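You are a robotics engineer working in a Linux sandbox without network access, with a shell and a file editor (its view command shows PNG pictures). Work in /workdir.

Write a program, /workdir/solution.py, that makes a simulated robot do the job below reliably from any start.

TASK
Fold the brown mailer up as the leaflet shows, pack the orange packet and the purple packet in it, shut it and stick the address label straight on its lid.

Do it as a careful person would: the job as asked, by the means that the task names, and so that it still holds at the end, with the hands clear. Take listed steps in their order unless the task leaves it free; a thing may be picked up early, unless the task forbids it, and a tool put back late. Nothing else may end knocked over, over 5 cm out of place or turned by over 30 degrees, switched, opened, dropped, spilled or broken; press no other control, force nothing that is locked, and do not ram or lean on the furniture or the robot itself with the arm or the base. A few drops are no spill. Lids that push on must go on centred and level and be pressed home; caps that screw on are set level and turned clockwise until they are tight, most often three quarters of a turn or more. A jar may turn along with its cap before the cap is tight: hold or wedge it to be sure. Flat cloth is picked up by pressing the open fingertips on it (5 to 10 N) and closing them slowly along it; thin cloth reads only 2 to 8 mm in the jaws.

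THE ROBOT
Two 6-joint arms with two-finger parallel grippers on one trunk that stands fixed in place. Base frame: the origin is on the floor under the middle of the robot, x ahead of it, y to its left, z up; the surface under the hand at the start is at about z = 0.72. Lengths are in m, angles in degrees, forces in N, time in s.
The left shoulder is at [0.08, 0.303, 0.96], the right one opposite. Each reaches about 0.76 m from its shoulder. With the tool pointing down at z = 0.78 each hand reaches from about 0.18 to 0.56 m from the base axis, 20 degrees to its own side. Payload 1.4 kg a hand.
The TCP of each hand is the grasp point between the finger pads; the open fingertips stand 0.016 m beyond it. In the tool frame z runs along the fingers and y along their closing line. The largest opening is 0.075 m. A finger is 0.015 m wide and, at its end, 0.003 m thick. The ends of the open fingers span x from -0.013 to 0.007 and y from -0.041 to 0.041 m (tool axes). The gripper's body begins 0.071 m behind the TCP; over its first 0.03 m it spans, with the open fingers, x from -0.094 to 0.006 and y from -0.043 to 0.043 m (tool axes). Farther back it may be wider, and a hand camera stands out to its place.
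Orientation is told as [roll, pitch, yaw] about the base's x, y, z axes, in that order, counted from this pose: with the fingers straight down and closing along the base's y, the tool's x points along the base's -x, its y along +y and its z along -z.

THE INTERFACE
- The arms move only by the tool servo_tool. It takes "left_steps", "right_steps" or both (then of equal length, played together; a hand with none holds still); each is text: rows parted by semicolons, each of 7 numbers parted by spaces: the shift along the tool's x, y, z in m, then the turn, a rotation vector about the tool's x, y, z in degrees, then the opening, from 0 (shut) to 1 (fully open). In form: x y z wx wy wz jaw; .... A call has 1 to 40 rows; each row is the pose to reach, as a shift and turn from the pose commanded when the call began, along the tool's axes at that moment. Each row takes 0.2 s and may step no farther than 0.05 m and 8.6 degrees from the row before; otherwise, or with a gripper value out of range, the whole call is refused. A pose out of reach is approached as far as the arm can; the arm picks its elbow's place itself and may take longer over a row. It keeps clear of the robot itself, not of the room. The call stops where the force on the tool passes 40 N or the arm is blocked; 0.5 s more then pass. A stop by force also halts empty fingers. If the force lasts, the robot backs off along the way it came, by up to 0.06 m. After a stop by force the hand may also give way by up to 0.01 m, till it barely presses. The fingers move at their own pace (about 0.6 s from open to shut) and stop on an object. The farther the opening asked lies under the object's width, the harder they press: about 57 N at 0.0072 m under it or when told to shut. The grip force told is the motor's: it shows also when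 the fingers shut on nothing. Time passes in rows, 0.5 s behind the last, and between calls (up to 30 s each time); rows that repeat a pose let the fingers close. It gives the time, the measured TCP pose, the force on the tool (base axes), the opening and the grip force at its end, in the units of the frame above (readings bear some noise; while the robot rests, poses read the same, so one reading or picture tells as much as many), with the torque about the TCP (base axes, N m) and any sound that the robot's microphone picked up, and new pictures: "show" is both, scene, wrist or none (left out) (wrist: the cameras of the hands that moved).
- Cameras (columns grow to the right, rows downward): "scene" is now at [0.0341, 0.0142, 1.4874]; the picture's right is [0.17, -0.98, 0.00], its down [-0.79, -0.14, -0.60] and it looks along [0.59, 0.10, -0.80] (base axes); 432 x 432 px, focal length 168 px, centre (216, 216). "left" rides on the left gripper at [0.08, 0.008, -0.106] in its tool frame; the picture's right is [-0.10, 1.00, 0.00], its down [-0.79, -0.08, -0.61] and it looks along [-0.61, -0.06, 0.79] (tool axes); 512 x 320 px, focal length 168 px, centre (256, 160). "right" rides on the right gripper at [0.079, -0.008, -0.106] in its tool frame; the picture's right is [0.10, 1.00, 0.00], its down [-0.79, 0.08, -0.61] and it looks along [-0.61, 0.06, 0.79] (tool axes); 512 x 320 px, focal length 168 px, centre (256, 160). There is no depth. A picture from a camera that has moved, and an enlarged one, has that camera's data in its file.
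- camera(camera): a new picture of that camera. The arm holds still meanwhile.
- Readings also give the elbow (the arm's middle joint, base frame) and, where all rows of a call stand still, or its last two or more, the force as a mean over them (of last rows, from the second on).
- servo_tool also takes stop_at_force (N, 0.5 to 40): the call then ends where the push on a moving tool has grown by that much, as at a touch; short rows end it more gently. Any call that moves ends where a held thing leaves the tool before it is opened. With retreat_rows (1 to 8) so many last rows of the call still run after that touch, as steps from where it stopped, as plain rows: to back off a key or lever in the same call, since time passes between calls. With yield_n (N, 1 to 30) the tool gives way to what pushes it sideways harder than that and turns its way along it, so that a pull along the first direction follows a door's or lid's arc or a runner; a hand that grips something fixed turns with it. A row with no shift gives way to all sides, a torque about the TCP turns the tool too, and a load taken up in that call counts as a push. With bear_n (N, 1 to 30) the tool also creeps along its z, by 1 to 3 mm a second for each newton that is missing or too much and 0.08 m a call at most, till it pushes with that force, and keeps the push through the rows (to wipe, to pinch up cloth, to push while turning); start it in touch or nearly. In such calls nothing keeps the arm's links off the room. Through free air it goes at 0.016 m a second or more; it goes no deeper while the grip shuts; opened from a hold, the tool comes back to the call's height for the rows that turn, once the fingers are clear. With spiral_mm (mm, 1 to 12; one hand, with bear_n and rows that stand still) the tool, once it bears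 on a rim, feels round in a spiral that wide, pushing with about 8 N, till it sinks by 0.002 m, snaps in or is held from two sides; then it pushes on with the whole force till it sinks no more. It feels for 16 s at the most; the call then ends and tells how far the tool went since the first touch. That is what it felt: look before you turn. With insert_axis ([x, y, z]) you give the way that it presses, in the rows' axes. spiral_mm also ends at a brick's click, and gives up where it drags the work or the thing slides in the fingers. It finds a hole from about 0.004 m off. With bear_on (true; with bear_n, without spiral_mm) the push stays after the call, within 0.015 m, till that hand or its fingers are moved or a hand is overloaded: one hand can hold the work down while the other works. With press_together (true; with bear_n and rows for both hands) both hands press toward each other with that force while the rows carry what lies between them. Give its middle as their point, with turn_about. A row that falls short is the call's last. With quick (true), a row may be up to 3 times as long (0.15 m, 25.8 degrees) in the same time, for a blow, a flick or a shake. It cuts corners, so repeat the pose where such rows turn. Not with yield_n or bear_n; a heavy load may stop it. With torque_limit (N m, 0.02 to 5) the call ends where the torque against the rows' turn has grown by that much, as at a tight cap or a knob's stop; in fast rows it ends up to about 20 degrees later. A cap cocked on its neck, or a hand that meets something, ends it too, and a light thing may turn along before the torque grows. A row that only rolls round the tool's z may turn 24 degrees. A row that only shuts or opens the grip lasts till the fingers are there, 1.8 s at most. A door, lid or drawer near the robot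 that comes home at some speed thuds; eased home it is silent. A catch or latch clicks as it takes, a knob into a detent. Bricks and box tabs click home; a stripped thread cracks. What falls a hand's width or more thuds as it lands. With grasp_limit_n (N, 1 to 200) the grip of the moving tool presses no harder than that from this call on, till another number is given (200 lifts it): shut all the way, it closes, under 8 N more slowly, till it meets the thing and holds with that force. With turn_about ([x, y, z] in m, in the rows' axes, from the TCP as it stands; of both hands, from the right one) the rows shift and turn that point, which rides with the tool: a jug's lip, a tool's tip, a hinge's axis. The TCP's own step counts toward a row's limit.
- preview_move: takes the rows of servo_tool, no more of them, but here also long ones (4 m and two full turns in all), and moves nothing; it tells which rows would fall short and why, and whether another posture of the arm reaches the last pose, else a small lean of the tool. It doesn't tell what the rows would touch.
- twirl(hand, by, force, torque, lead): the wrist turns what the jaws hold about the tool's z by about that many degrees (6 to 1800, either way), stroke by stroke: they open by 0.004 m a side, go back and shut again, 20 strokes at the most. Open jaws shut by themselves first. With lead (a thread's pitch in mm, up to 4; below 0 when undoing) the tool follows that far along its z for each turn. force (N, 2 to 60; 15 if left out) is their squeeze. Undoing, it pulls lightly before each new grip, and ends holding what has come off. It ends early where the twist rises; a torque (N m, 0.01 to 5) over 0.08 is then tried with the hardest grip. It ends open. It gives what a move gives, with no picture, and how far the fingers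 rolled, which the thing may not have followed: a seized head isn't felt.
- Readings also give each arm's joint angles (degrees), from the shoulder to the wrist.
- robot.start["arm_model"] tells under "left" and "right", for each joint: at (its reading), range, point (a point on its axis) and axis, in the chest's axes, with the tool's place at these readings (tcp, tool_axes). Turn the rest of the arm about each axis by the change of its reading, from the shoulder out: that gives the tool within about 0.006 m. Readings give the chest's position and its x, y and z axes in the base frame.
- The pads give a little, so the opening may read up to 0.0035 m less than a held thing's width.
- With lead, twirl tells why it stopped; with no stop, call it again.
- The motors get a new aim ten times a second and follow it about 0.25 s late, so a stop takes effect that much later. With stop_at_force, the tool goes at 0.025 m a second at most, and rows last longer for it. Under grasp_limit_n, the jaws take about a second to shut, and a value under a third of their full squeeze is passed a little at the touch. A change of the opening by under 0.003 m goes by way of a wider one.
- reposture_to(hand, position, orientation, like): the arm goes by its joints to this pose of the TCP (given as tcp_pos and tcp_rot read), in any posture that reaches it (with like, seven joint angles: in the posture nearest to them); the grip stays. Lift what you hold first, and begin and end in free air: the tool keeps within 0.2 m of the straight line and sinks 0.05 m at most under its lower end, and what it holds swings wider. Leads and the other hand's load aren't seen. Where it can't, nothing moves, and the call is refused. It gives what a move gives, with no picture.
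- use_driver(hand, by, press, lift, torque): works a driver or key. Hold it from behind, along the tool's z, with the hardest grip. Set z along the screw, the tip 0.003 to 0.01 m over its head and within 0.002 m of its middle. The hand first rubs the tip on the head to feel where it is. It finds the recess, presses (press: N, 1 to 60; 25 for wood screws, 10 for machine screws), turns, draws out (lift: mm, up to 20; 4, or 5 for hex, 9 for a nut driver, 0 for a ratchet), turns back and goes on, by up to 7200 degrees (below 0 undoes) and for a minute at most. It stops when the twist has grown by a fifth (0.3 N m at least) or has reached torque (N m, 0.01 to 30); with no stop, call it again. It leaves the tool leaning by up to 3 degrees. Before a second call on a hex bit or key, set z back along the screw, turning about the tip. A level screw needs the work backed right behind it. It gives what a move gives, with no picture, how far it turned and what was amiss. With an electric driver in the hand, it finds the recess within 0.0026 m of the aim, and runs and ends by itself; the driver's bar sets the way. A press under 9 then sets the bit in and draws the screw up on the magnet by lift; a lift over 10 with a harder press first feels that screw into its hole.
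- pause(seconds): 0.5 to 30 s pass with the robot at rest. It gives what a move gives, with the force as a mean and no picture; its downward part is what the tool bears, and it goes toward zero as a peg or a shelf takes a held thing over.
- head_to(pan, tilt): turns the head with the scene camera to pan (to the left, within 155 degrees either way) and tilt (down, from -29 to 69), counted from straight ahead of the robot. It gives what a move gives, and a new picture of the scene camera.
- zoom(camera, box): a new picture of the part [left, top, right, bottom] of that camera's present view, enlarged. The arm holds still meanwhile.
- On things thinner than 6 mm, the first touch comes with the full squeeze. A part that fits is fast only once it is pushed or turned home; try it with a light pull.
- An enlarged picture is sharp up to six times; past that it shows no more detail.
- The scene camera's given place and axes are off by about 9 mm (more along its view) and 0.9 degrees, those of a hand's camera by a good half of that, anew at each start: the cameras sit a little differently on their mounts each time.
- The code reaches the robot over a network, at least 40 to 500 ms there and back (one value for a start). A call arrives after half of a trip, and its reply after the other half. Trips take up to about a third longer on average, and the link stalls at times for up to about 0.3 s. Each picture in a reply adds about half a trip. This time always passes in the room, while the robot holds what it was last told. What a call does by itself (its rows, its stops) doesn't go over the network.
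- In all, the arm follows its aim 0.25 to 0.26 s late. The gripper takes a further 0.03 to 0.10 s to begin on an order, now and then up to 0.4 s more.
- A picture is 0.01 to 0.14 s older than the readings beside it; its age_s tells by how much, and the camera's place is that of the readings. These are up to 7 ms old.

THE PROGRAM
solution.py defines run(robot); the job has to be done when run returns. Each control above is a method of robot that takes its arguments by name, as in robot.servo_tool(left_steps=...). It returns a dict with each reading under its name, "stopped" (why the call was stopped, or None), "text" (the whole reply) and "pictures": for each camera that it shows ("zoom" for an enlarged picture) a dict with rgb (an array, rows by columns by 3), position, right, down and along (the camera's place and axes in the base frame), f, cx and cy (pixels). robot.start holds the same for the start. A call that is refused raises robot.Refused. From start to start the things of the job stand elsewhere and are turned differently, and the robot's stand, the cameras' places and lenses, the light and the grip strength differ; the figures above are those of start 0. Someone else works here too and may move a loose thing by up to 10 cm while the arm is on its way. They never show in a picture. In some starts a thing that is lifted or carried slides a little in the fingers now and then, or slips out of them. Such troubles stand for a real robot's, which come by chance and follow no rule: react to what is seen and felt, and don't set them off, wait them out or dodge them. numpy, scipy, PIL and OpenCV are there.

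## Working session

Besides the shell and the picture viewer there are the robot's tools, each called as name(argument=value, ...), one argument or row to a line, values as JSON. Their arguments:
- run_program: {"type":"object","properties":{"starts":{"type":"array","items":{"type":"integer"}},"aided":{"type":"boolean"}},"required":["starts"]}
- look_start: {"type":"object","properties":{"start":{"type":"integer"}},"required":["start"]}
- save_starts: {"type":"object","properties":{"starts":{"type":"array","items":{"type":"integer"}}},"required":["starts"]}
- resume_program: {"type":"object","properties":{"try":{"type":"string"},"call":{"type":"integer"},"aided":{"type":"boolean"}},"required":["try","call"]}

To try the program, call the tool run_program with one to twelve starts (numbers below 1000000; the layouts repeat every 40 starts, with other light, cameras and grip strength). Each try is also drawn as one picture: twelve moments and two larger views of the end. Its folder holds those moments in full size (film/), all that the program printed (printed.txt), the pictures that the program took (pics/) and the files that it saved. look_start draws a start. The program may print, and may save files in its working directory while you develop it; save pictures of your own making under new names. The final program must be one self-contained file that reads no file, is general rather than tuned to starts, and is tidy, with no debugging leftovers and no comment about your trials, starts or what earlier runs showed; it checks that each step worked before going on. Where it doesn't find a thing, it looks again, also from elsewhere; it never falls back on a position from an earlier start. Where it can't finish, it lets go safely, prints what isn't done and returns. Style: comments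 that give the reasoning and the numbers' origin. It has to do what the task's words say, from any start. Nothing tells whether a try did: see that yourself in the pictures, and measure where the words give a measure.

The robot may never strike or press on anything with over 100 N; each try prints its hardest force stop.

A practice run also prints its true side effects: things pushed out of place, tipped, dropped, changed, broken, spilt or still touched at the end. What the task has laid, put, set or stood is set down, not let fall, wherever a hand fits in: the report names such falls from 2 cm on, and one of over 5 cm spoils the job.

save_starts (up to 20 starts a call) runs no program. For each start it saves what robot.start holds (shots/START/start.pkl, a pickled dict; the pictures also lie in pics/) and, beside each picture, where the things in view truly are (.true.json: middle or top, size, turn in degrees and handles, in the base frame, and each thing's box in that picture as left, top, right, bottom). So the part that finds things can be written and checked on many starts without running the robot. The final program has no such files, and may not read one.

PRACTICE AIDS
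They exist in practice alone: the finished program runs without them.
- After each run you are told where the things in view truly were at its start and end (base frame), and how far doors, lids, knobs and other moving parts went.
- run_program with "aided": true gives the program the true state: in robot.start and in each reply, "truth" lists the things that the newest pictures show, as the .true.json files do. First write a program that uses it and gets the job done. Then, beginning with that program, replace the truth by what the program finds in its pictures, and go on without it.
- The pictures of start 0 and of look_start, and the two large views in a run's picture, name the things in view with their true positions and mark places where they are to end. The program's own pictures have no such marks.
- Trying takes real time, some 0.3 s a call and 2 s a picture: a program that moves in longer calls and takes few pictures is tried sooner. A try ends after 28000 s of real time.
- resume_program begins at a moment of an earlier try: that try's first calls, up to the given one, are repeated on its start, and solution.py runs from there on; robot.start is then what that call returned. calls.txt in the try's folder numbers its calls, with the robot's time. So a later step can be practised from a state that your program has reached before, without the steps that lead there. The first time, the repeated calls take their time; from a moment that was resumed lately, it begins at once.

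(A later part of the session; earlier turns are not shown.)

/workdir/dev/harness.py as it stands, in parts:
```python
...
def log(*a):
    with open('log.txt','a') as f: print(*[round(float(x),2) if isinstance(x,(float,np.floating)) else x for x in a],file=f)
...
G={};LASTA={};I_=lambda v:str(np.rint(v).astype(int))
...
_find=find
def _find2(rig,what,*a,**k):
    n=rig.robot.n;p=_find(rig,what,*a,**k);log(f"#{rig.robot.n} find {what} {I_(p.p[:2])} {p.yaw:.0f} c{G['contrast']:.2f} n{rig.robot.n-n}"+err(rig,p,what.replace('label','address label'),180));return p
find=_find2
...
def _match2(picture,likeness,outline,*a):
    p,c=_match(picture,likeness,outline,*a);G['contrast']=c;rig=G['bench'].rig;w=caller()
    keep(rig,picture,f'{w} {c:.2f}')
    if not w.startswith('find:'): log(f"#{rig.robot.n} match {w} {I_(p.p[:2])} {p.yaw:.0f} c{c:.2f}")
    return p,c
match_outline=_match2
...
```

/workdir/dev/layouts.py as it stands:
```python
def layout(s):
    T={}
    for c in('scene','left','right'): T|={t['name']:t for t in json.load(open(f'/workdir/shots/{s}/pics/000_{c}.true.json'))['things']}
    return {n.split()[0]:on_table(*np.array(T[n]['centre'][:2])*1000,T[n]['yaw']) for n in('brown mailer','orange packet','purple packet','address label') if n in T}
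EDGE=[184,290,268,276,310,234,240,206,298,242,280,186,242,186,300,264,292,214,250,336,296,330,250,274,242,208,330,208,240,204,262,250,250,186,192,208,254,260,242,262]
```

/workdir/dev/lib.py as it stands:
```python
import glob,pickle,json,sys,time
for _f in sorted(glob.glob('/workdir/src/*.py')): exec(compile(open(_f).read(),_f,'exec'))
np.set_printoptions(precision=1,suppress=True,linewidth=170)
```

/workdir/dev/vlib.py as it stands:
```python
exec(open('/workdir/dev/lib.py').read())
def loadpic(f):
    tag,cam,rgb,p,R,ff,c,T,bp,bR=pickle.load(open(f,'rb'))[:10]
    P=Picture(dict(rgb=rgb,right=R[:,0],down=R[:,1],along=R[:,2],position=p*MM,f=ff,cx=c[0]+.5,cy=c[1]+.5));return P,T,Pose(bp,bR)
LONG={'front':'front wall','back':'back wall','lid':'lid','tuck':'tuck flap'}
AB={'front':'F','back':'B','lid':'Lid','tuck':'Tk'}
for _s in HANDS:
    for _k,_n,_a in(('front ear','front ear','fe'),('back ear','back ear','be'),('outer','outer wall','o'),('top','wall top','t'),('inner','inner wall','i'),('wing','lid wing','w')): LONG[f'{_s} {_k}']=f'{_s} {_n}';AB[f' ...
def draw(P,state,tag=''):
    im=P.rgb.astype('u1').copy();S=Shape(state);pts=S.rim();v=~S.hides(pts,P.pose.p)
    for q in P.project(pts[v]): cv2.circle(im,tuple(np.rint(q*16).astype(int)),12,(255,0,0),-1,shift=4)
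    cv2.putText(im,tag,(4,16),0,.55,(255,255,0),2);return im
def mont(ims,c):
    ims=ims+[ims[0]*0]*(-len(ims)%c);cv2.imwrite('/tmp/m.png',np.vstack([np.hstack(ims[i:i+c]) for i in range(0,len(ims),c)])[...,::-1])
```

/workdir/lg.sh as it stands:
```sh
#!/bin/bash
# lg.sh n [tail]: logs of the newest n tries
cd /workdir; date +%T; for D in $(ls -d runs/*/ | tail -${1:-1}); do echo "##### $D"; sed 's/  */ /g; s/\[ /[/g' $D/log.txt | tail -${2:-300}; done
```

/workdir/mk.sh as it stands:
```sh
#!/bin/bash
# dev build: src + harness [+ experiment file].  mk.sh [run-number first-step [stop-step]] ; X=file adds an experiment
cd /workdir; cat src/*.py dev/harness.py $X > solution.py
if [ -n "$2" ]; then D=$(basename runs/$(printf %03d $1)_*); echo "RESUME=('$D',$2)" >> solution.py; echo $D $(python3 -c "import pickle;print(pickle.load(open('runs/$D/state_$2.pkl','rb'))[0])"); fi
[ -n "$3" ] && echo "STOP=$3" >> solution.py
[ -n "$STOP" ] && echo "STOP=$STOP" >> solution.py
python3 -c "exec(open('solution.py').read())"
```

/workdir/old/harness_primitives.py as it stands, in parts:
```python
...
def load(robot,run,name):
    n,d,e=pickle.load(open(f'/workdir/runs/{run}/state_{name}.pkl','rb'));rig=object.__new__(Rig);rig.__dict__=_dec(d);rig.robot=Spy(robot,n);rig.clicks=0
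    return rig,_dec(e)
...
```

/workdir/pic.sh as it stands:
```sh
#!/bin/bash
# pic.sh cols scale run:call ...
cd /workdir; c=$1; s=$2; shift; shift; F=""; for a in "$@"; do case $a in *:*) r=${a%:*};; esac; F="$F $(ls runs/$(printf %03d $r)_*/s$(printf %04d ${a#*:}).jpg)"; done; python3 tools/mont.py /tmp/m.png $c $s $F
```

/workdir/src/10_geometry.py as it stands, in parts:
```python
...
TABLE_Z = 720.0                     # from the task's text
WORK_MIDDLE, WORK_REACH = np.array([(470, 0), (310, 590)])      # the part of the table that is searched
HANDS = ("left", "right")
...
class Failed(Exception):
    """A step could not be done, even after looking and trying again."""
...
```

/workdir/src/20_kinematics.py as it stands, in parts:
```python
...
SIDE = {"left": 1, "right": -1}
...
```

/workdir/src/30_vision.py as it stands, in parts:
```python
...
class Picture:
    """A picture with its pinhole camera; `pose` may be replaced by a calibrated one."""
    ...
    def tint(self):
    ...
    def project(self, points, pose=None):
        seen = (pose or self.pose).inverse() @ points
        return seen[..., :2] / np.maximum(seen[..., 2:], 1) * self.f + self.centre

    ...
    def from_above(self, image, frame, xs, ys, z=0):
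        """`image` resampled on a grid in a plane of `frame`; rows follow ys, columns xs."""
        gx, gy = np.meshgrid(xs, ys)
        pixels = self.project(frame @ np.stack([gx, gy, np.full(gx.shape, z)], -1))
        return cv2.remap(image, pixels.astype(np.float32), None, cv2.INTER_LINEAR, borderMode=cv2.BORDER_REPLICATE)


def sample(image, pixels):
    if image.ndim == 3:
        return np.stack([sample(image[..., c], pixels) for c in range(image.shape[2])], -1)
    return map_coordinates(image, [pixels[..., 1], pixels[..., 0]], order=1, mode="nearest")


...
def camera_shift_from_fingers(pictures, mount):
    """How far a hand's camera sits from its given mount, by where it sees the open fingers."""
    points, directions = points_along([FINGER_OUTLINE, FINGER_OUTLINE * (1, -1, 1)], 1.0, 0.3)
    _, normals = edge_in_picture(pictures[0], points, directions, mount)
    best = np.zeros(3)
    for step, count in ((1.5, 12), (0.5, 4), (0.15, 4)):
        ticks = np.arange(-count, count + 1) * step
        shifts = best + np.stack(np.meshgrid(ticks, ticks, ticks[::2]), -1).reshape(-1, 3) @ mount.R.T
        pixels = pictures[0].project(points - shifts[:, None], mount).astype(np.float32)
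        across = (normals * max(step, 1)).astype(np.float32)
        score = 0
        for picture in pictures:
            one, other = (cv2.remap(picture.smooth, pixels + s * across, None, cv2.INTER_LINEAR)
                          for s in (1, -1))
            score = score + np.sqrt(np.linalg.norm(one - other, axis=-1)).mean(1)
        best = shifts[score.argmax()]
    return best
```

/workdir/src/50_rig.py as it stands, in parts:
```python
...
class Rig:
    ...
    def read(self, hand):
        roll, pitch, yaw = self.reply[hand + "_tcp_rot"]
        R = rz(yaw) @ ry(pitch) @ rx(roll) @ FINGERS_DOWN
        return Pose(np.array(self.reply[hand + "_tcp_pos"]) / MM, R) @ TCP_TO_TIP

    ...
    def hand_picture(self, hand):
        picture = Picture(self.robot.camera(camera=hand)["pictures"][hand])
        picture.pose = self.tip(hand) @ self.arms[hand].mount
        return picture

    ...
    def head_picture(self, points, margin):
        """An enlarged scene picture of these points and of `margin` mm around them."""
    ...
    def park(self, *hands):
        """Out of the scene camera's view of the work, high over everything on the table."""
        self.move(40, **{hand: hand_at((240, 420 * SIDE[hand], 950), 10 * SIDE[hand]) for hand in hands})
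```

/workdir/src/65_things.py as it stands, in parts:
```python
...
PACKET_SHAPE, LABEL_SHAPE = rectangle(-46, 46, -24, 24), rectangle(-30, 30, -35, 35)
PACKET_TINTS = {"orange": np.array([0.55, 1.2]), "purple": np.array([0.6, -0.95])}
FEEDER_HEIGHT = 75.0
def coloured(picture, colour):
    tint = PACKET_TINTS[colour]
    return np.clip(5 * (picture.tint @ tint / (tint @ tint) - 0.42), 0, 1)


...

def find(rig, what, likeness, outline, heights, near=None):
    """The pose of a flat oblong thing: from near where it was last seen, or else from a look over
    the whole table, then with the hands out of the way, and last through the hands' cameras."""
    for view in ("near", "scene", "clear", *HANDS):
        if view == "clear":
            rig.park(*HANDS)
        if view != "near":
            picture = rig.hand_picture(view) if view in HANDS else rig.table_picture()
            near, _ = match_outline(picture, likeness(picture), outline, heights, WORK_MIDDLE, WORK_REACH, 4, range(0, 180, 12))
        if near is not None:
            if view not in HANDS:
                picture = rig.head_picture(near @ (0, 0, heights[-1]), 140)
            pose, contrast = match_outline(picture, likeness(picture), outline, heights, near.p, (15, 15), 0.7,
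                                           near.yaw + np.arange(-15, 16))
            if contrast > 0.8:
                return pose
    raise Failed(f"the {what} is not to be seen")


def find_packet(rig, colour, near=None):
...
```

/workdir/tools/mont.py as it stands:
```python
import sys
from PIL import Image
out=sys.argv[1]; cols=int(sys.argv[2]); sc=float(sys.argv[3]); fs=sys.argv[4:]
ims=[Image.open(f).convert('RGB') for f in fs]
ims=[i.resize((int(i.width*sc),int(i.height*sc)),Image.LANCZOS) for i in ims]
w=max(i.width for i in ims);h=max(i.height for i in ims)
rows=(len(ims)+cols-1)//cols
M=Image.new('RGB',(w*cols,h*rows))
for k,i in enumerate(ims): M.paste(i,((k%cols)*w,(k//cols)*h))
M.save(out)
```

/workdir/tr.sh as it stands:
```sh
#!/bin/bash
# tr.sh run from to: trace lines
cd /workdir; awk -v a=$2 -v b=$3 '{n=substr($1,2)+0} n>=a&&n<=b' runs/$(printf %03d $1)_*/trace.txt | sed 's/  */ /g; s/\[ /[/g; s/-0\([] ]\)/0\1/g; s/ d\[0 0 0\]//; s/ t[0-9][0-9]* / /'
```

run_program(
  starts=[1,2,10],
  aided=true,
)

```text
start 1: the program ran to its end; ended at 52 s after 36 calls; force stops 0; side effects: none; picture: runs/096_start1/film.png
truly, at the start (base frame, m): brown mailer middle [0.414, -0.024, 0.721], turned -91.0 degrees; orange packet middle [0.505, 0.259, 0.728], turned 54.0 degrees; brown mailer inside top [0.418, -0.024, 0.723], turned -91.0 degrees; purple packet middle [0.601, 0.2, 0.728], turned 85.0 degrees; address label middle [0.459, -0.368, 0.795], turned -84.0 degrees; brown mailer right front ear middle [0.333, -0.125, 0.721], turned to -0.0 degrees (shut 90.0, open 0.0); pin cap middle [0.38, 0.535, 0.738], turned -47.0 degrees; brown mailer right wall top middle [0.412, -0.166, 0.721], turned to 0.0 degrees (shut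 90.0, open 0.0); brown mailer right outer wall middle [0.412, -0.135, 0.721], turned to -0.0 degrees (shut 90.0, open 0.0); brown mailer right inner wall middle [0.411, -0.196, 0.721], turned to 0.0 degrees (shut 90.0, open 0.0); brown mailer front wall middle [0.334, -0.023, 0.721], turned to 0.0 degrees (shut 90.0, open 0.0); wooden hub middle [0.39, 0.615, 0.746], turned -118.0 degrees; axle cap middle [0.445, 0.534, 0.742], turned 81.0 degrees; brown mailer right back ear middle [0.491, -0.128, 0.721], turned to 0.0 degrees (shut 90.0, open 0.0); bobbin cradle middle [0.465, 0.58, 0.73], turned -90.0 degrees; brown mailer back wall middle [0.494, -0.025, 0.721], turned to -0.0 degrees (shut 90.0, open 0.0)
truly, at the end (base frame, m): brown mailer middle [0.414, -0.024, 0.721], turned -91.0 degrees; orange packet middle [0.505, 0.259, 0.728], turned 54.0 degrees; brown mailer inside top [0.418, -0.024, 0.723], turned -91.0 degrees; purple packet middle [0.601, 0.2, 0.728], turned 85.0 degrees; address label middle [0.459, -0.368, 0.795], turned -84.0 degrees; pin cap middle [0.38, 0.535, 0.738], turned -47.0 degrees; axle cap middle [0.445, 0.534, 0.742], turned 81.0 degrees; wooden hub middle [0.39, 0.615, 0.746], turned -118.0 degrees; label feeder middle [0.507, -0.363, 0.757], turned -84.0 degrees; bobbin cradle middle [0.465, 0.58, 0.73], turned -90.0 degrees; brown mailer right inner wall middle [0.411, -0.196, 0.721], turned to 0.0 degrees (shut 90.0, open 0.0); die spring middle [0.36, -0.684, 0.73], turned -90.0 degrees; paper bobbin middle [0.52, 0.61, 0.777], turned -118.0 degrees; brown mailer right wall top middle [0.412, -0.166, 0.721], turned to 0.0 degrees (shut 90.0, open 0.0); brown mailer right front ear middle [0.333, -0.125, 0.721], turned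 to -0.0 degrees (shut 90.0, open 0.0); side guide middle [0.45, -0.66, 0.728], turned -90.0 degrees
truly, parts that move: brown mailer right front ear turns from 90 (shut) to 0 (open) degrees: -0 at the start, -0 to -0 on the way, -0 at the end; brown mailer right wall top turns from 90 (shut) to 0 (open) degrees: 0 at the start, 0 to 0 on the way, 0 at the end; brown mailer right outer wall turns from 90 (shut) to 0 (open) degrees: -0 at the start, -0 to -0 on the way, -0 at the end; brown mailer right inner wall turns from 90 (shut) to 0 (open) degrees: 0 at the start, 0 to 0 on the way, 0 at the end; brown mailer front wall turns from 90 (shut) to 0 (open) degrees: 0 at the start, 0 to 0 on the way, 0 at the end; brown mailer right back ear turns from 90 (shut) to 0 (open) degrees: 0 at the start, 0 to 0 on the way, 0 at the end; brown mailer back wall turns from 90 (shut) to 0 (open) degrees: -0 at the start, -0 to -0 on the way, -0 at the end; brown mailer left inner wall turns from 90 (shut) to 0 (open) degrees: 0 at the start, 0 to 0 on the way, 0 at the end

start 2: the program ran to its end; ended at 43 s after 36 calls; force stops 0; side effects: none; picture: runs/096_start2/film.png
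truly, at the start (base frame, m): brown mailer middle [0.384, -0.038, 0.721], turned 55.0 degrees; orange packet middle [0.4, 0.294, 0.728], turned 25.0 degrees; brown mailer inside top [0.381, -0.035, 0.723], turned 55.0 degrees; purple packet middle [0.611, 0.237, 0.728], turned -175.0 degrees; address label middle [0.361, -0.4, 0.795], turned -65.0 degrees; brown mailer left outer wall middle [0.321, -0.129, 0.721], turned to -0.0 degrees (shut 90.0, open 0.0); brown mailer left wall top middle [0.304, -0.154, 0.721], turned to 0.0 degrees (shut 90.0, open 0.0); brown mailer left back ear middle [0.261, -0.077, 0.721], turned to 0.0 degrees (shut 90.0, open 0.0); brown mailer right back ear middle [0.378, 0.092, 0.721], turned to 0.0 degrees (shut 90.0, open 0.0); brown mailer right lid wing middle [0.306, 0.129, 0.721], turned to 0.0 degrees (shut 90.0, open 0.0); brown mailer left inner wall middle [0.286, -0.179, 0.721], turned to 0.0 degrees (shut 90.0, open 0.0); brown mailer left front ear middle [0.391, -0.167, 0.721], turned to -0.0 degrees (shut 90.0, open 0.0); brown mailer back wall middle [0.318, 0.008, 0.721], turned to -0.0 degrees (shut 90.0, open 0.0); brown mailer right wall top middle [0.465, 0.079, 0.721], turned to 0.0 degrees (shut 90.0, open 0.0); brown mailer right inner wall middle [0.482, 0.104, 0.721], turned to 0.0 degrees (shut 90.0, open 0.0); brown mailer right outer wall middle [0.448, 0.054, 0.721], turned to -0.0 degrees (shut 90.0, open 0.0)
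truly, at the end (base frame, m): brown mailer middle [0.384, -0.038, 0.721], turned 55.0 degrees; orange packet middle [0.4, 0.294, 0.728], turned 25.0 degrees; brown mailer inside top [0.381, -0.035, 0.723], turned 55.0 degrees; purple packet middle [0.611, 0.237, 0.728], turned -175.0 degrees; address label middle [0.361, -0.4, 0.795], turned -65.0 degrees; pin cap middle [0.33, 0.485, 0.738], turned -47.0 degrees; label feeder middle [0.405, -0.38, 0.757], turned -65.0 degrees; axle cap middle [0.395, 0.484, 0.742], turned 81.0 degrees; wooden hub middle [0.34, 0.565, 0.746], turned -118.0 degrees; bobbin cradle middle [0.415, 0.53, 0.73], turned -90.0 degrees; paper bobbin middle [0.47, 0.56, 0.777], turned -118.0 degrees; brown mailer left inner wall middle [0.286, -0.179, 0.721], turned to 0.0 degrees (shut 90.0, open 0.0); brown mailer left wall top middle [0.304, -0.154, 0.721], turned to 0.0 degrees (shut 90.0, open 0.0); brown mailer right lid wing middle [0.306, 0.129, 0.721], turned to 0.0 degrees (shut 90.0, open 0.0); brown mailer left front ear middle [0.391, -0.167, 0.721], turned to -0.0 degrees (shut 90.0, open 0.0); brown mailer left outer wall middle [0.321, -0.129, 0.721], turned to -0.0 degrees (shut 90.0, open 0.0)
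truly, parts that move: brown mailer left outer wall turns from 90 (shut) to 0 (open) degrees: -0 at the start, -0 to -0 on the way, -0 at the end; brown mailer left wall top turns from 90 (shut) to 0 (open) degrees: 0 at the start, 0 to 0 on the way, 0 at the end; brown mailer left back ear turns from 90 (shut) to 0 (open) degrees: 0 at the start, 0 to 0 on the way, 0 at the end; brown mailer right back ear turns from 90 (shut) to 0 (open) degrees: 0 at the start, 0 to 0 on the way, 0 at the end; brown mailer right lid wing turns from 90 (shut) to 0 (open) degrees: 0 at the start, 0 to 0 on the way, 0 at the end; brown mailer left inner wall turns from 90 (shut) to 0 (open) degrees: 0 at the start, 0 to 0 on the way, 0 at the end; brown mailer left front ear turns from 90 (shut) to 0 (open) degrees: -0 at the start, -0 to -0 on the way, -0 at the end; brown mailer back wall turns from 90 (shut) to 0 (open) degrees: -0 at the start, -0 to -0 on the way, -0 at the end

start 10: the program ran to its end; ended at 47 s after 36 calls; force stops 0; side effects: none; picture: runs/096_start10/film.png
truly, at the start (base frame, m): brown mailer middle [0.441, 0.053, 0.721], turned 97.0 degrees; orange packet middle [0.443, 0.347, 0.728], turned -180.0 degrees; brown mailer inside top [0.438, 0.053, 0.723], turned 97.0 degrees; purple packet middle [0.589, 0.345, 0.728], turned -81.0 degrees; address label middle [0.399, -0.322, 0.795], turned -67.0 degrees; brown mailer left lid wing middle [0.295, -0.057, 0.721], turned to 0.0 degrees (shut 90.0, open 0.0); brown mailer left back ear middle [0.376, -0.058, 0.721], turned to 0.0 degrees (shut 90.0, open 0.0); brown mailer right inner wall middle [0.421, 0.224, 0.721], turned to 0.0 degrees (shut 90.0, open 0.0);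 brown mailer right wall top middle [0.424, 0.194, 0.721], turned to 0.0 degrees (shut 90.0, open 0.0); brown mailer right back ear middle [0.351, 0.146, 0.721], turned to 0.0 degrees (shut 90.0, open 0.0); brown mailer right outer wall middle [0.428, 0.163, 0.721], turned to -0.0 degrees (shut 90.0, open 0.0); brown mailer left wall top middle [0.459, -0.088, 0.721], turned to 0.0 degrees (shut 90.0, open 0.0); brown mailer left outer wall middle [0.455, -0.057, 0.721], turned to -0.0 degrees (shut 90.0, open 0.0); brown mailer left inner wall middle [0.462, -0.118, 0.721], turned to 0.0 degrees (shut 90.0, open 0.0); brown mailer lid middle [0.284, 0.034, 0.721], turned to -0.0 degrees (shut 90.0, open 0.0); brown mailer right lid wing middle [0.272, 0.125, 0.721], turned to 0.0 degrees (shut 90.0, open 0.0)
truly, at the end (base frame, m): brown mailer middle [0.441, 0.053, 0.721], turned 97.0 degrees; orange packet middle [0.443, 0.347, 0.728], turned -180.0 degrees; brown mailer inside top [0.438, 0.053, 0.723], turned 97.0 degrees; purple packet middle [0.589, 0.345, 0.728], turned -81.0 degrees; address label middle [0.399, -0.322, 0.795], turned -67.0 degrees; label feeder middle [0.443, -0.303, 0.757], turned -67.0 degrees; die spring middle [0.36, -0.584, 0.73], turned -90.0 degrees; pin cap middle [0.38, 0.635, 0.738], turned -47.0 degrees; die spring middle [0.36, -0.636, 0.73], turned -90.0 degrees; side guide middle [0.45, -0.56, 0.728], turned -90.0 degrees; brown mailer right inner wall middle [0.421, 0.224, 0.721], turned to 0.0 degrees (shut 90.0, open 0.0); die spring middle [0.36, -0.688, 0.73], turned -90.0 degrees; brown mailer right wall top middle [0.424, 0.194, 0.721], turned to 0.0 degrees (shut 90.0, open 0.0); brown mailer right lid wing middle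 [0.272, 0.125, 0.721], turned to 0.0 degrees (shut 90.0, open 0.0); brown mailer right back ear middle [0.351, 0.146, 0.721], turned to 0.0 degrees (shut 90.0, open 0.0); wooden hub middle [0.39, 0.715, 0.746], turned -118.0 degrees
truly, parts that move: brown mailer left lid wing turns from 90 (shut) to 0 (open) degrees: 0 at the start, 0 to 0 on the way, 0 at the end; brown mailer left back ear turns from 90 (shut) to 0 (open) degrees: 0 at the start, 0 to 0 on the way, 0 at the end; brown mailer right inner wall turns from 90 (shut) to 0 (open) degrees: 0 at the start, 0 to 0 on the way, 0 at the end; brown mailer right wall top turns from 90 (shut) to 0 (open) degrees: 0 at the start, 0 to 0 on the way, 0 at the end; brown mailer right back ear turns from 90 (shut) to 0 (open) degrees: 0 at the start, 0 to 0 on the way, 0 at the end; brown mailer right outer wall turns from 90 (shut) to 0 (open) degrees: -0 at the start, -0 to -0 on the way, -0 at the end; brown mailer left wall top turns from 90 (shut) to 0 (open) degrees: 0 at the start, 0 to 0 on the way, 0 at the end; brown mailer left outer wall turns from 90 (shut) to 0 (open) degrees: -0 at the start, -0 to -0 on the way, -0 at the end
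```

```bash
cd /workdir; sed -i 's/runs\/$(printf %03d $1)_\*/runs\/$(printf %03d ${1%%s*})_start$([[ $1 == *s* ]] \&\& echo ${1#*s} || echo "*")/' mk.sh tr.sh; sed -i 's/runs\/$(printf %03d $r)_\*/runs\/$(printf %03d ${r%%s*})_start$([[ $r == *s* ]] \&\& echo ${r#*s} || echo "*")/' pic.sh; ./lg.sh 3; ls runs/096_start1/*.jpg | xargs -n1 basename | tr '\n' ' '
```

```text
22:45:40
##### runs/096_start1/
== 0 find the things call 0 t0 
#3 match search_blank:2 [394 -20] -92 c0.86
#28 match search_blank:2 [394 -20] -92 c0.85
EXC Failed('the orange packet is not to be seen') ['survey:bench.packets = {colour: find_packet(rig', 'find_packet:return find(rig, colour + " packet", lam', 'find:raise Failed(f"the {what} is not to be s']
##### runs/096_start10/
== 0 find the things call 0 t0 
#3 match search_blank:2 [438 28] 96 c0.88
#28 match search_blank:2 [438 28] 96 c0.89
EXC Failed('the orange packet is not to be seen') ['survey:bench.packets = {colour: find_packet(rig', 'find_packet:return find(rig, colour + " packet", lam', 'find:raise Failed(f"the {what} is not to be s']
##### runs/096_start2/
== 0 find the things call 0 t0 
#3 match search_blank:2 [418 -36] 56 c0.66
#28 match search_blank:2 [418 -36] 56 c0.66
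EXC Failed('the orange packet is not to be seen') ['survey:bench.packets = {colour: find_packet(rig', 'find_packet:return find(rig, colour + " packet", lam', 'find:raise Failed(f"the {what} is not to be s']
s0003.jpg s0028.jpg s0030.jpg s0031.jpg s0033.jpg s0034.jpg s0035.jpg s0036.jpg 
```

```bash
cd /workdir; ./pic.sh 4 0.9 96s1:30 31 35 96s2:30 31 96s10:30 31 35
```

```text
(no output)
```

View /tmp/m.png

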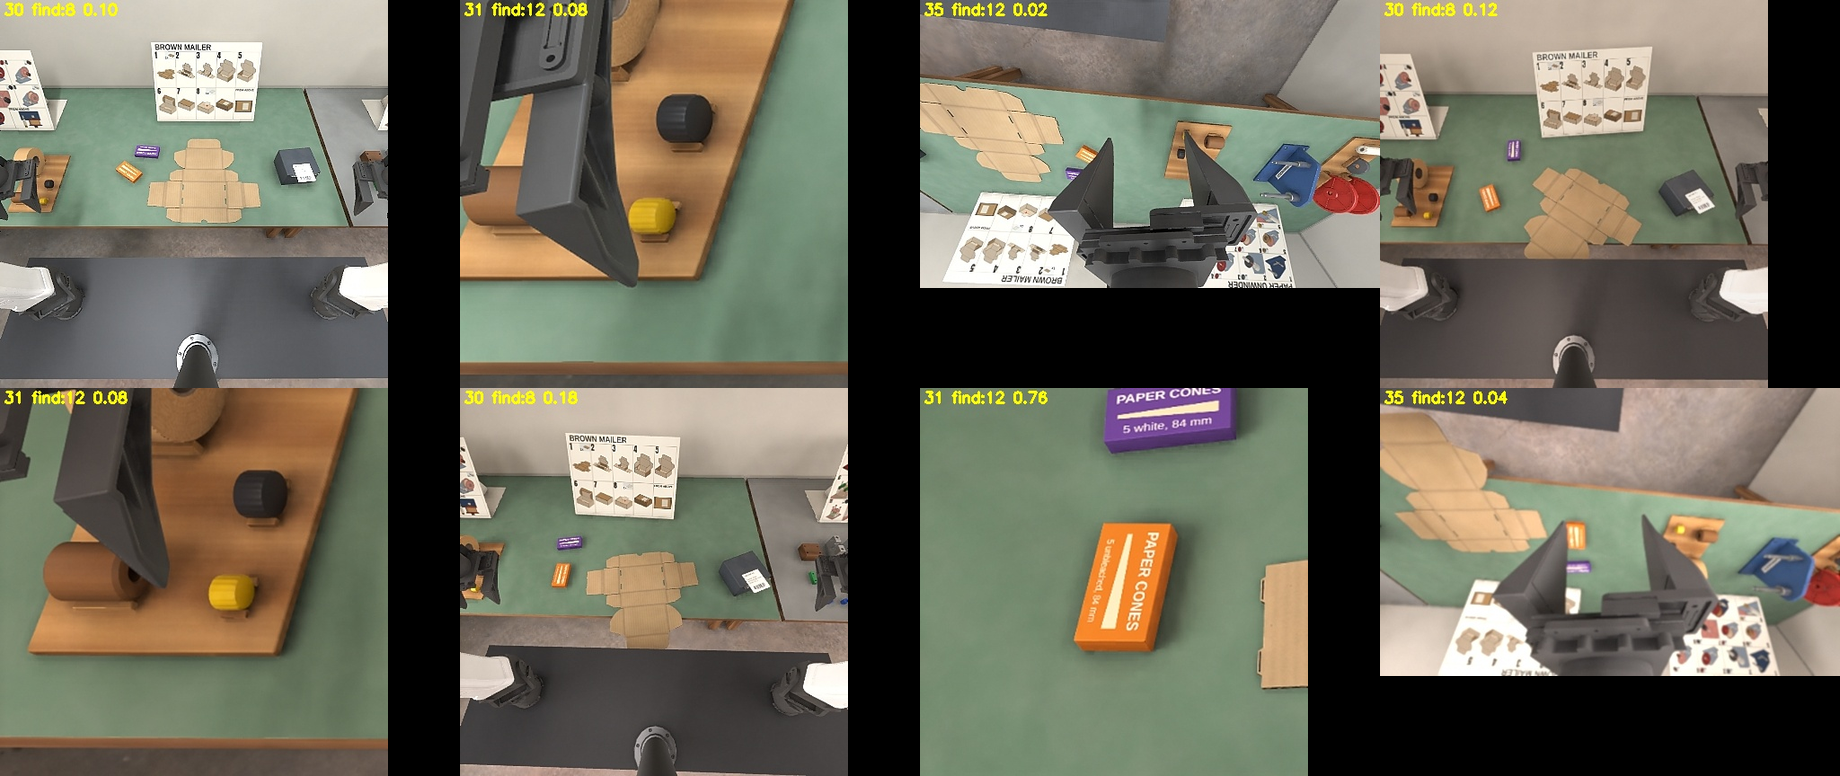

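```bash
cd /workdir; cat > /tmp/a.py <<'EOF'
exec(open('/workdir/dev/vlib.py').read());exec(open('/workdir/dev/layouts.py').read())
np.set_printoptions(precision=2)
R={}
for s in range(40):
    st=pickle.load(open(f'shots/{s}/start.pkl','rb'));P=Picture(st['pictures']['scene']);L=layout(s)
    for k,z in(('orange',16),('purple',16),('brown',3),('address',75)):
        if k in L:
            g=np.array([(x,y,z) for x in range(-25,26,5) for y in range(-10,11,4)])
            q=P.project(L[k]@g);R.setdefault(k,[]).append(np.r_[np.median(sample(P.tint,q),0),np.median(sample(P.smooth,q),0)])
for k,v in R.items(): print(k);print(np.percentile(v,[10,25,50,75,90],axis=0).T)
for f,pts in(('096_start10/s0031',[(215,170),(200,280),(150,5),(220,62),(410,260),(100,300)]),('096_start1/s0031',[(260,190),(60,210),(215,240)]),('096_start2/s0031',[(250,170),(90,200),(255,225)])):
    P,T,B=loadpic(f'runs/{f}.pkl');print(f,[str(P.tint[y,x]) for x,y in pts])
EOF
python3 /tmp/a.py
```

```text
orange
[[  0.01   0.1    0.25   0.32   0.37]
 [  0.16   0.34   0.43   0.47   0.57]
 [ 74.21 175.8  206.64 230.43 237.83]
 [ 68.71 123.99 144.61 165.6  175.07]
 [ 58.37  70.78  85.86 108.18 115.92]]
purple
[[ -0.13  -0.04   0.07   0.14   0.18]
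 [ -0.4   -0.33  -0.24  -0.11   0.04]
 [ 59.54  79.08 122.66 144.09 163.99]
 [ 54.53  70.88 106.11 123.75 135.33]
 [ 58.25  86.18 135.5  157.8  179.74]]
brown
[[ -0.05   0.08   0.13   0.14   0.15]
 [  0.23   0.23   0.24   0.26   0.35]
 [169.11 185.49 196.46 217.88 229.37]
 [139.83 152.42 161.96 174.69 188.24]
 [101.68 111.73 119.31 135.84 139.64]]
address
[[ -0.22  -0.11  -0.04  -0.03  -0.02]
 [ -0.04  -0.03  -0.01   0.01   0.09]
 [113.03 188.93 224.29 240.71 249.02]
 [101.54 183.05 222.28 236.14 247.49]
 [ 90.58 178.13 213.97 232.87 242.18]]
096_start10/s0031 ['[0.2  0.29]', '[0.53 0.88]', '[-0.17  0.11]', '[ 0.4  -0.78]', '[0.17 0.21]', '[-0.18  0.12]']
096_start1/s0031 ['[0.29 0.37]', '[0.33 0.29]', '[0.21 1.14]']
096_start2/s0031 ['[0.31 0.37]', '[0.35 0.32]', '[0.2  1.53]']
```

```bash
cd /workdir; python3 - <<'EOF'
import re
def sub(f,a,b):
    s=open(f).read();assert s.count(a)==1,(f,a,s.count(a));open(f,'w').write(s.replace(a,b))
open('dev/ed.py','w').write('''import glob,re
def sub(a,b,n=1):
    hits=[f for f in glob.glob('/workdir/src/*.py') if a in open(f).read()];assert len(hits)==1,(a,hits)
    s=open(hits[0]).read();assert s.count(a)==n,(a,s.count(a));open(hits[0],'w').write(s.replace(a,b))
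def redef(text):
    """replace the top-level or method definition of that name"""
    text=text.strip('\\n');m=re.match(r'( *)(def|class) (\\w+)',text);ind=m[1]
    pat=re.compile(rf'^{ind}{m[2]} {m[3]}\\b.*\\n(?:(?:{ind} +.*)?\\n)*',re.M)
    hits=[f for f in glob.glob('/workdir/src/*.py') if pat.search(open(f).read())];assert len(hits)==1,(m[3],hits)
    s=open(hits[0]).read();assert len(pat.findall(s))==1;o=pat.search(s);tail=len(o[0])-len(o[0].rstrip('\\n'))
    open(hits[0],'w').write(s[:o.start()]+text+'\\n'*tail+s[o.end():])
def undef(name,ind=''):
    pat=re.compile(rf'^{ind}def {name}\\b.*\\n(?:(?:{ind} +.*)?\\n)*',re.M)
    hits=[f for f in glob.glob('/workdir/src/*.py') if pat.search(open(f).read())];assert len(hits)==1
    s=open(hits[0]).read();open(hits[0],'w').write(pat.sub('',s))
''')
exec(open('dev/ed.py').read())
sub('np.array([0.55, 1.2]), "purple": np.array([0.6, -0.95])','np.array([0.53, 0.88]), "purple": np.array([0.28, -0.55])')
sub('(tint @ tint) - 0.42)','(tint @ tint) - 0.33)')
sub('420 * SIDE','455 * SIDE')
redef('''
def find(rig, what, likeness, outline, heights, near=None):
    """The pose of a flat oblong thing: from near where it was last seen, or else from a look over
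    each half of the table, then with the hands out of the way, and last through the hands' cameras."""
    for view in ("near", 1, -1, "clear", 1, -1, *HANDS):
        if view == "clear":
            rig.park(*HANDS)
        elif view != "near":
            picture = rig.hand_picture(view) if view in HANDS else rig.head_picture((WORK_MIDDLE[0], 260 * view, TABLE_Z), 400)
            near, _ = match_outline(picture, likeness(picture), outline, heights, WORK_MIDDLE, WORK_REACH, 4, range(0, 180, 12))
        if near is not None:
            if view not in HANDS:
                picture = rig.head_picture(near @ (0, 0, heights[-1]), 140)
            pose, contrast = match_outline(picture, likeness(picture), outline, heights, near.p, (15, 15), 0.7,
                                           near.yaw + np.arange(-15, 16))
            if contrast > 0.8:
                return pose
    raise Failed(f"the {what} is not to be seen")
''')
sub("None, cv2.INTER_LINEAR, borderMode=cv2.BORDER_REPLICATE)","None, cv2.INTER_LINEAR)")
EOF
STOP=2 ./mk.sh
```

```text
(no output)
```

run_program(
  starts=[1,2],
  aided=true,
)

```text
start 1: the program ran to its end; ended at 69 s after 43 calls; force stops 0; side effects: none; picture: runs/097_start1/film.png
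truly, at the start (base frame, m): brown mailer middle [0.414, -0.024, 0.721], turned -91.0 degrees; orange packet middle [0.505, 0.259, 0.728], turned 54.0 degrees; brown mailer inside top [0.418, -0.024, 0.723], turned -91.0 degrees; purple packet middle [0.601, 0.2, 0.728], turned 85.0 degrees; address label middle [0.459, -0.368, 0.795], turned -84.0 degrees; brown mailer right front ear middle [0.333, -0.125, 0.721], turned to -0.0 degrees (shut 90.0, open 0.0); pin cap middle [0.38, 0.535, 0.738], turned -47.0 degrees; brown mailer right wall top middle [0.412, -0.166, 0.721], turned to 0.0 degrees (shut 90.0, open 0.0); brown mailer right outer wall middle [0.412, -0.135, 0.721], turned to -0.0 degrees (shut 90.0, open 0.0); brown mailer right inner wall middle [0.411, -0.196, 0.721], turned to 0.0 degrees (shut 90.0, open 0.0); brown mailer front wall middle [0.334, -0.023, 0.721], turned to 0.0 degrees (shut 90.0, open 0.0); wooden hub middle [0.39, 0.615, 0.746], turned -118.0 degrees; axle cap middle [0.445, 0.534, 0.742], turned 81.0 degrees; brown mailer right back ear middle [0.491, -0.128, 0.721], turned to 0.0 degrees (shut 90.0, open 0.0); bobbin cradle middle [0.465, 0.58, 0.73], turned -90.0 degrees; brown mailer back wall middle [0.494, -0.025, 0.721], turned to -0.0 degrees (shut 90.0, open 0.0)
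truly, at the end (base frame, m): brown mailer middle [0.382, -0.026, 0.722], turned -92.0 degrees; orange packet middle [0.505, 0.259, 0.728], turned 54.0 degrees; brown mailer inside top [0.386, -0.026, 0.723], turned -92.0 degrees; purple packet middle [0.601, 0.2, 0.728], turned 85.0 degrees; address label middle [0.459, -0.368, 0.795], turned -84.0 degrees; pin cap middle [0.38, 0.535, 0.738], turned -47.0 degrees; wooden hub middle [0.39, 0.615, 0.746], turned -118.0 degrees; axle cap middle [0.445, 0.534, 0.742], turned 81.0 degrees; label feeder middle [0.507, -0.363, 0.757], turned -84.0 degrees; bobbin cradle middle [0.465, 0.58, 0.73], turned -90.0 degrees; die spring middle [0.36, -0.684, 0.73], turned -90.0 degrees; paper bobbin middle [0.52, 0.61, 0.777], turned -118.0 degrees; brown mailer right inner wall middle [0.376, -0.198, 0.722], turned to -0.0 degrees (shut 90.0, open 0.0); side guide middle [0.45, -0.66, 0.728], turned -90.0 degrees; die spring middle [0.36, -0.736, 0.73], turned -90.0 degrees; brown mailer right wall top middle [0.377, -0.167, 0.722], turned to 0.4 degrees (shut 90.0, open 0.0)
truly, parts that move: brown mailer right front ear turns from 90 (shut) to 0 (open) degrees: -0 at the start, -0 to 0.1 on the way, 0.1 at the end; brown mailer right wall top turns from 90 (shut) to 0 (open) degrees: 0 at the start, 0 to 0.4 on the way, 0.4 at the end; brown mailer right outer wall turns from 90 (shut) to 0 (open) degrees: -0 at the start, -0 to -0 on the way, 0 at the end; brown mailer right inner wall turns from 90 (shut) to 0 (open) degrees: 0 at the start, 0 to 0 on the way, -0 at the end; brown mailer front wall turns from 90 (shut) to 0 (open) degrees: 0 at the start, 0 to 0.1 on the way, 0.1 at the end; brown mailer right back ear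 turns from 90 (shut) to 0 (open) degrees: 0 at the start, 0 to 0.1 on the way, 0.1 at the end; brown mailer back wall turns from 90 (shut) to 0 (open) degrees: -0 at the start, -0 to -0 on the way, 0 at the end; brown mailer left front ear turns from 90 (shut) to 0 (open) degrees: -0 at the start, -0 to -0 on the way, 0 at the end

start 2: the program ran to its end; ended at 127 s after 79 calls; force stops 0; side effects: none; picture: runs/097_start2/film.png
truly, at the start (base frame, m): brown mailer middle [0.384, -0.038, 0.721], turned 55.0 degrees; orange packet middle [0.4, 0.294, 0.728], turned 25.0 degrees; brown mailer inside top [0.381, -0.035, 0.723], turned 55.0 degrees; purple packet middle [0.611, 0.237, 0.728], turned -175.0 degrees; address label middle [0.361, -0.4, 0.795], turned -65.0 degrees; brown mailer left outer wall middle [0.321, -0.129, 0.721], turned to -0.0 degrees (shut 90.0, open 0.0); brown mailer left wall top middle [0.304, -0.154, 0.721], turned to 0.0 degrees (shut 90.0, open 0.0); brown mailer left back ear middle [0.261, -0.077, 0.721], turned to 0.0 degrees (shut 90.0, open 0.0); brown mailer right back ear middle [0.378, 0.092, 0.721], turned to 0.0 degrees (shut 90.0, open 0.0); brown mailer right lid wing middle [0.306, 0.129, 0.721], turned to 0.0 degrees (shut 90.0, open 0.0); brown mailer left inner wall middle [0.286, -0.179, 0.721], turned to 0.0 degrees (shut 90.0, open 0.0); brown mailer left front ear middle [0.391, -0.167, 0.721], turned to -0.0 degrees (shut 90.0, open 0.0); brown mailer back wall middle [0.318, 0.008, 0.721], turned to -0.0 degrees (shut 90.0, open 0.0); brown mailer right wall top middle [0.465, 0.079, 0.721], turned to 0.0 degrees (shut 90.0, open 0.0); brown mailer right inner wall middle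 [0.482, 0.104, 0.721], turned to 0.0 degrees (shut 90.0, open 0.0); brown mailer right outer wall middle [0.448, 0.054, 0.721], turned to -0.0 degrees (shut 90.0, open 0.0)
truly, at the end (base frame, m): brown mailer middle [0.379, 0.009, 0.722], turned -91.0 degrees; orange packet middle [0.4, 0.294, 0.728], turned 25.0 degrees; brown mailer inside top [0.383, 0.008, 0.723], turned -91.0 degrees; purple packet middle [0.611, 0.237, 0.728], turned -175.0 degrees; address label middle [0.361, -0.4, 0.795], turned -65.0 degrees; pin cap middle [0.33, 0.485, 0.738], turned -47.0 degrees; wooden hub middle [0.34, 0.565, 0.746], turned -118.0 degrees; axle cap middle [0.395, 0.484, 0.742], turned 81.0 degrees; label feeder middle [0.405, -0.38, 0.757], turned -65.0 degrees; bobbin cradle middle [0.415, 0.53, 0.73], turned -90.0 degrees; paper bobbin middle [0.47, 0.56, 0.777], turned -118.0 degrees; die spring middle [0.31, -0.734, 0.73], turned -90.0 degrees; side guide middle [0.4, -0.71, 0.728], turned -90.0 degrees; brown mailer left inner wall middle [0.382, 0.181, 0.722], turned to 0.2 degrees (shut 90.0, open 0.0); brown mailer right inner wall middle [0.377, -0.164, 0.722], turned to 0.3 degrees (shut 90.0, open 0.0); brown mailer left wall top middle [0.382, 0.15, 0.722], turned to -0.1 degrees (shut 90.0, open 0.0)
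truly, parts that move: brown mailer left outer wall turns from 90 (shut) to 0 (open) degrees: -0 at the start, -0 to -0 on the way, 0 at the end; brown mailer left wall top turns from 90 (shut) to 0 (open) degrees: 0 at the start, -0.1 to 0.3 on the way, -0.1 at the end; brown mailer left back ear turns from 90 (shut) to 0 (open) degrees: 0 at the start, 0 to 0.2 on the way, 0.1 at the end; brown mailer right back ear turns from 90 (shut) to 0 (open) degrees: 0 at the start, 0 to 0.2 on the way, 0.2 at the end; brown mailer right lid wing turns from 90 (shut) to 0 (open) degrees: 0 at the start, 0 to 0.1 on the way, 0.1 at the end; brown mailer left inner wall turns from 90 (shut) to 0 (open) degrees: 0 at the start, 0 to 0.2 on the way, 0.2 at the end; brown mailer left front ear turns from 90 (shut) to 0 (open) degrees: -0 at the start, -0.1 to 0.1 on the way, 0.1 at the end; brown mailer back wall turns from 90 (shut) to 0 (open) degrees: -0 at the start, -0 to -0 on the way, -0 at the end
```

```bash
cd /workdir; ./lg.sh 2
```

```text
22:49:36
##### runs/097_start1/
== 0 find the things call 0 t0 
#3 match search_blank:2 [394 -20] -92 c0.86
#28 match search_blank:2 [394 -20] -92 c0.86
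#31 find orange packet [507 253] 54 c0.95 n2 d[-4 -6 0]
#33 find purple packet [602 194] 85 c0.95 n2 d[-6 -2 0]
== 1 lay the mailer ready call 34 t48 box [415 -28] -91
#40 match search_blank:2 [382 -28] -92 c0.87
#41 lay_ready:17
#42 find orange packet [507 253] 54 c0.95 n1 d[-2 -2 0]
#43 find purple packet [602 194] 85 c0.95 n1 d[-2 0 0]
== 2 raise the front wall call 43 t66 box [383 -30] -92
##### runs/097_start2/
== 0 find the things call 0 t0 
#3 match search_blank:2 [418 -36] 56 c0.66
#28 match search_blank:2 [418 -36] 56 c0.66
#31 find orange packet [389 298] 27 c0.96 n2 d[-9 8 2]
#33 find purple packet [599 244] 5 c0.91 n2 d[11 -8 0]
== 1 lay the mailer ready call 34 t41 box [378 -33] 56
#40 match search_blank:2 [458 -20] 52 c0.82
#41 lay_ready:17 d[-2 0 0]
#42 find orange packet [389 298] 27 c0.96 n1 d[0 -2 1]
#43 find purple packet [599 244] 5 c0.91 n1 d[1 3 -1]
#49 match search_blank:2 [426 -32] 0 c0.90
#50 lay_ready:17 d[-1 -1 0]
#51 find orange packet [389 298] 27 c0.96 n1 d[0 -2 1]
#52 find purple packet [599 244] 5 c0.91 n1 d[1 3 -1]
#58 match search_blank:2 [386 -16] -56 c0.85
#59 lay_ready:17 d[0 -1 0]
#60 find orange packet [389 298] 27 c0.96 n1 d[0 -2 1]
#61 find purple packet [599 244] 5 c0.91 n1 d[1 3 -1]
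#67 match search_blank:2 [362 4] -84 c0.84
#68 lay_ready:17
#69 find orange packet [389 298] 27 c0.96 n1 d[0 -2 1]
#70 find purple packet [599 244] 5 c0.91 n1 d[1 3 -1]
#76 match search_blank:2 [374 16] -92 c0.79
#77 lay_ready:17 mv[3 -2 2] d[1 0 0]
#78 find orange packet [389 298] 27 c0.96 n1 d[0 -2 1]
#79 find purple packet [599 244] 5 c0.91 n1 d[1 3 -1]
== 2 raise the front wall call 79 t126 box [372 13] -90
```

```bash
cd /workdir; python3 - <<'EOF'
s=open('dev/harness.py').read()
s=s.replace("if not w.startswith('find:')","if not w.startswith(('find:','search_b'))")
s=s.replace("""p=_find(rig,what,*a,**k);log(""","""p=_find(rig,what,*a,**k);o=G.get(what);G[what]=p
    if o is None or np.linalg.norm(o.p-p.p)>3 or rig.robot.n-n>2: log(""").replace("""180));return p""","""180))
    return p""")
open('dev/harness.py','w').write(s)
EOF
./mk.sh 97s1 2
```

```text
097_start1 43
```

resume_program(
  try="097_start1",
  call=43,
  aided=true,
)

```text
start 1: the program ran to its end; ended at 183 s after 47 calls; force stops 0; side effects: ord mailer is still touched; picture: runs/098_start1/film.png
truly, at the start (base frame, m): brown mailer middle [0.414, -0.024, 0.721], turned -91.0 degrees; orange packet middle [0.505, 0.259, 0.728], turned 54.0 degrees; brown mailer inside top [0.418, -0.024, 0.723], turned -91.0 degrees; purple packet middle [0.601, 0.2, 0.728], turned 85.0 degrees; address label middle [0.459, -0.368, 0.795], turned -84.0 degrees; brown mailer right front ear middle [0.333, -0.125, 0.721], turned to -0.0 degrees (shut 90.0, open 0.0); pin cap middle [0.38, 0.535, 0.738], turned -47.0 degrees; brown mailer right wall top middle [0.412, -0.166, 0.721], turned to 0.0 degrees (shut 90.0, open 0.0); brown mailer right outer wall middle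 [0.412, -0.135, 0.721], turned to -0.0 degrees (shut 90.0, open 0.0); brown mailer right inner wall middle [0.411, -0.196, 0.721], turned to 0.0 degrees (shut 90.0, open 0.0); brown mailer front wall middle [0.334, -0.023, 0.721], turned to 0.0 degrees (shut 90.0, open 0.0); wooden hub middle [0.39, 0.615, 0.746], turned -118.0 degrees; axle cap middle [0.445, 0.534, 0.742], turned 81.0 degrees; brown mailer right back ear middle [0.491, -0.128, 0.721], turned to 0.0 degrees (shut 90.0, open 0.0); bobbin cradle middle [0.465, 0.58, 0.73], turned -90.0 degrees; brown mailer back wall middle [0.494, -0.025, 0.721], turned to -0.0 degrees (shut 90.0, open 0.0)
truly, at the end (base frame, m): brown mailer middle [0.396, -0.029, 0.721], turned -88.0 degrees; orange packet middle [0.505, 0.259, 0.728], turned 54.0 degrees; brown mailer inside top [0.4, -0.029, 0.723], turned -88.0 degrees; purple packet middle [0.601, 0.2, 0.728], turned 85.0 degrees; address label middle [0.459, -0.368, 0.795], turned -84.0 degrees; brown mailer left outer wall middle [0.392, 0.081, 0.722], turned to 0.1 degrees (shut 90.0, open 0.0); brown mailer left back ear middle [0.471, 0.077, 0.722], turned to 0.2 degrees (shut 90.0, open 0.0); brown mailer back wall middle [0.477, -0.026, 0.722], turned to 0.0 degrees (shut 90.0, open 0.0); brown mailer left wall top middle [0.39, 0.112, 0.722], turned to -0.1 degrees (shut 90.0, open 0.0); brown mailer left front ear middle [0.336, 0.071, 0.747], turned to -1.0 degrees (shut 90.0, open 0.0); brown mailer front wall middle [0.34, -0.032, 0.748], turned to 81.8 degrees (shut 90.0, open 0.0); brown mailer left inner wall middle [0.389, 0.143, 0.722], turned to 0.1 degrees (shut 90.0, open 0.0); brown mailer left lid wing middle [0.552, 0.069, 0.722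], turned to 0.0 degrees (shut 90.0, open 0.0); brown mailer right front ear middle [0.344, -0.134, 0.747], turned to -1.0 degrees (shut 90.0, open 0.0); brown mailer right inner wall middle [0.404, -0.201, 0.722], turned to -0.0 degrees (shut 90.0, open 0.0); brown mailer lid middle [0.555, -0.023, 0.722], turned to -0.0 degrees (shut 90.0, open 0.0)
truly, parts that move: brown mailer right front ear turns from 90 (shut) to 0 (open) degrees: -0 at the start, -6.7 to 0.1 on the way, -1 at the end; brown mailer right wall top turns from 90 (shut) to 0 (open) degrees: 0 at the start, 0 to 0.4 on the way, 0.3 at the end; brown mailer right outer wall turns from 90 (shut) to 0 (open) degrees: -0 at the start, -0 to 0.3 on the way, 0.2 at the end; brown mailer right inner wall turns from 90 (shut) to 0 (open) degrees: 0 at the start, 0 to 0 on the way, -0 at the end; brown mailer front wall turns from 90 (shut) to 0 (open) degrees: 0 at the start, 0 to 137.9 on the way, 81.8 at the end; brown mailer right back ear turns from 90 (shut) to 0 (open) degrees: 0 at the start, 0 to 0.2 on the way, 0.2 at the end; brown mailer back wall turns from 90 (shut) to 0 (open) degrees: -0 at the start, -0 to -0 on the way, 0 at the end; brown mailer left front ear turns from 90 (shut) to 0 (open) degrees: -0 at the start, -6.7 to -0 on the way, -1 at the end
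```

```bash
cd /workdir; ./lg.sh 1
```

```text
22:53:59
##### runs/098_start1/
== 2 raise the front wall call 43 t68 box [383 -30] -92
#50 raise_front_wall:5 mv[0 3 0] F=13.
#57 raise_front_wall:5 mv[-0 7 1] F=20.
#60 raise_front_wall:7
#69 raise_front_wall:10 mv[2 2 2] F=79.
#79 raise_front_wall:10 d[0 1 0]
#90 raise_front_wall:10 d[1 1 0]
EXC Failed('the front wall does not stay up') ['raise_front_wall:for _ in attempts(3, "the front wall doe', 'attempts:raise Failed(complaint)']
```

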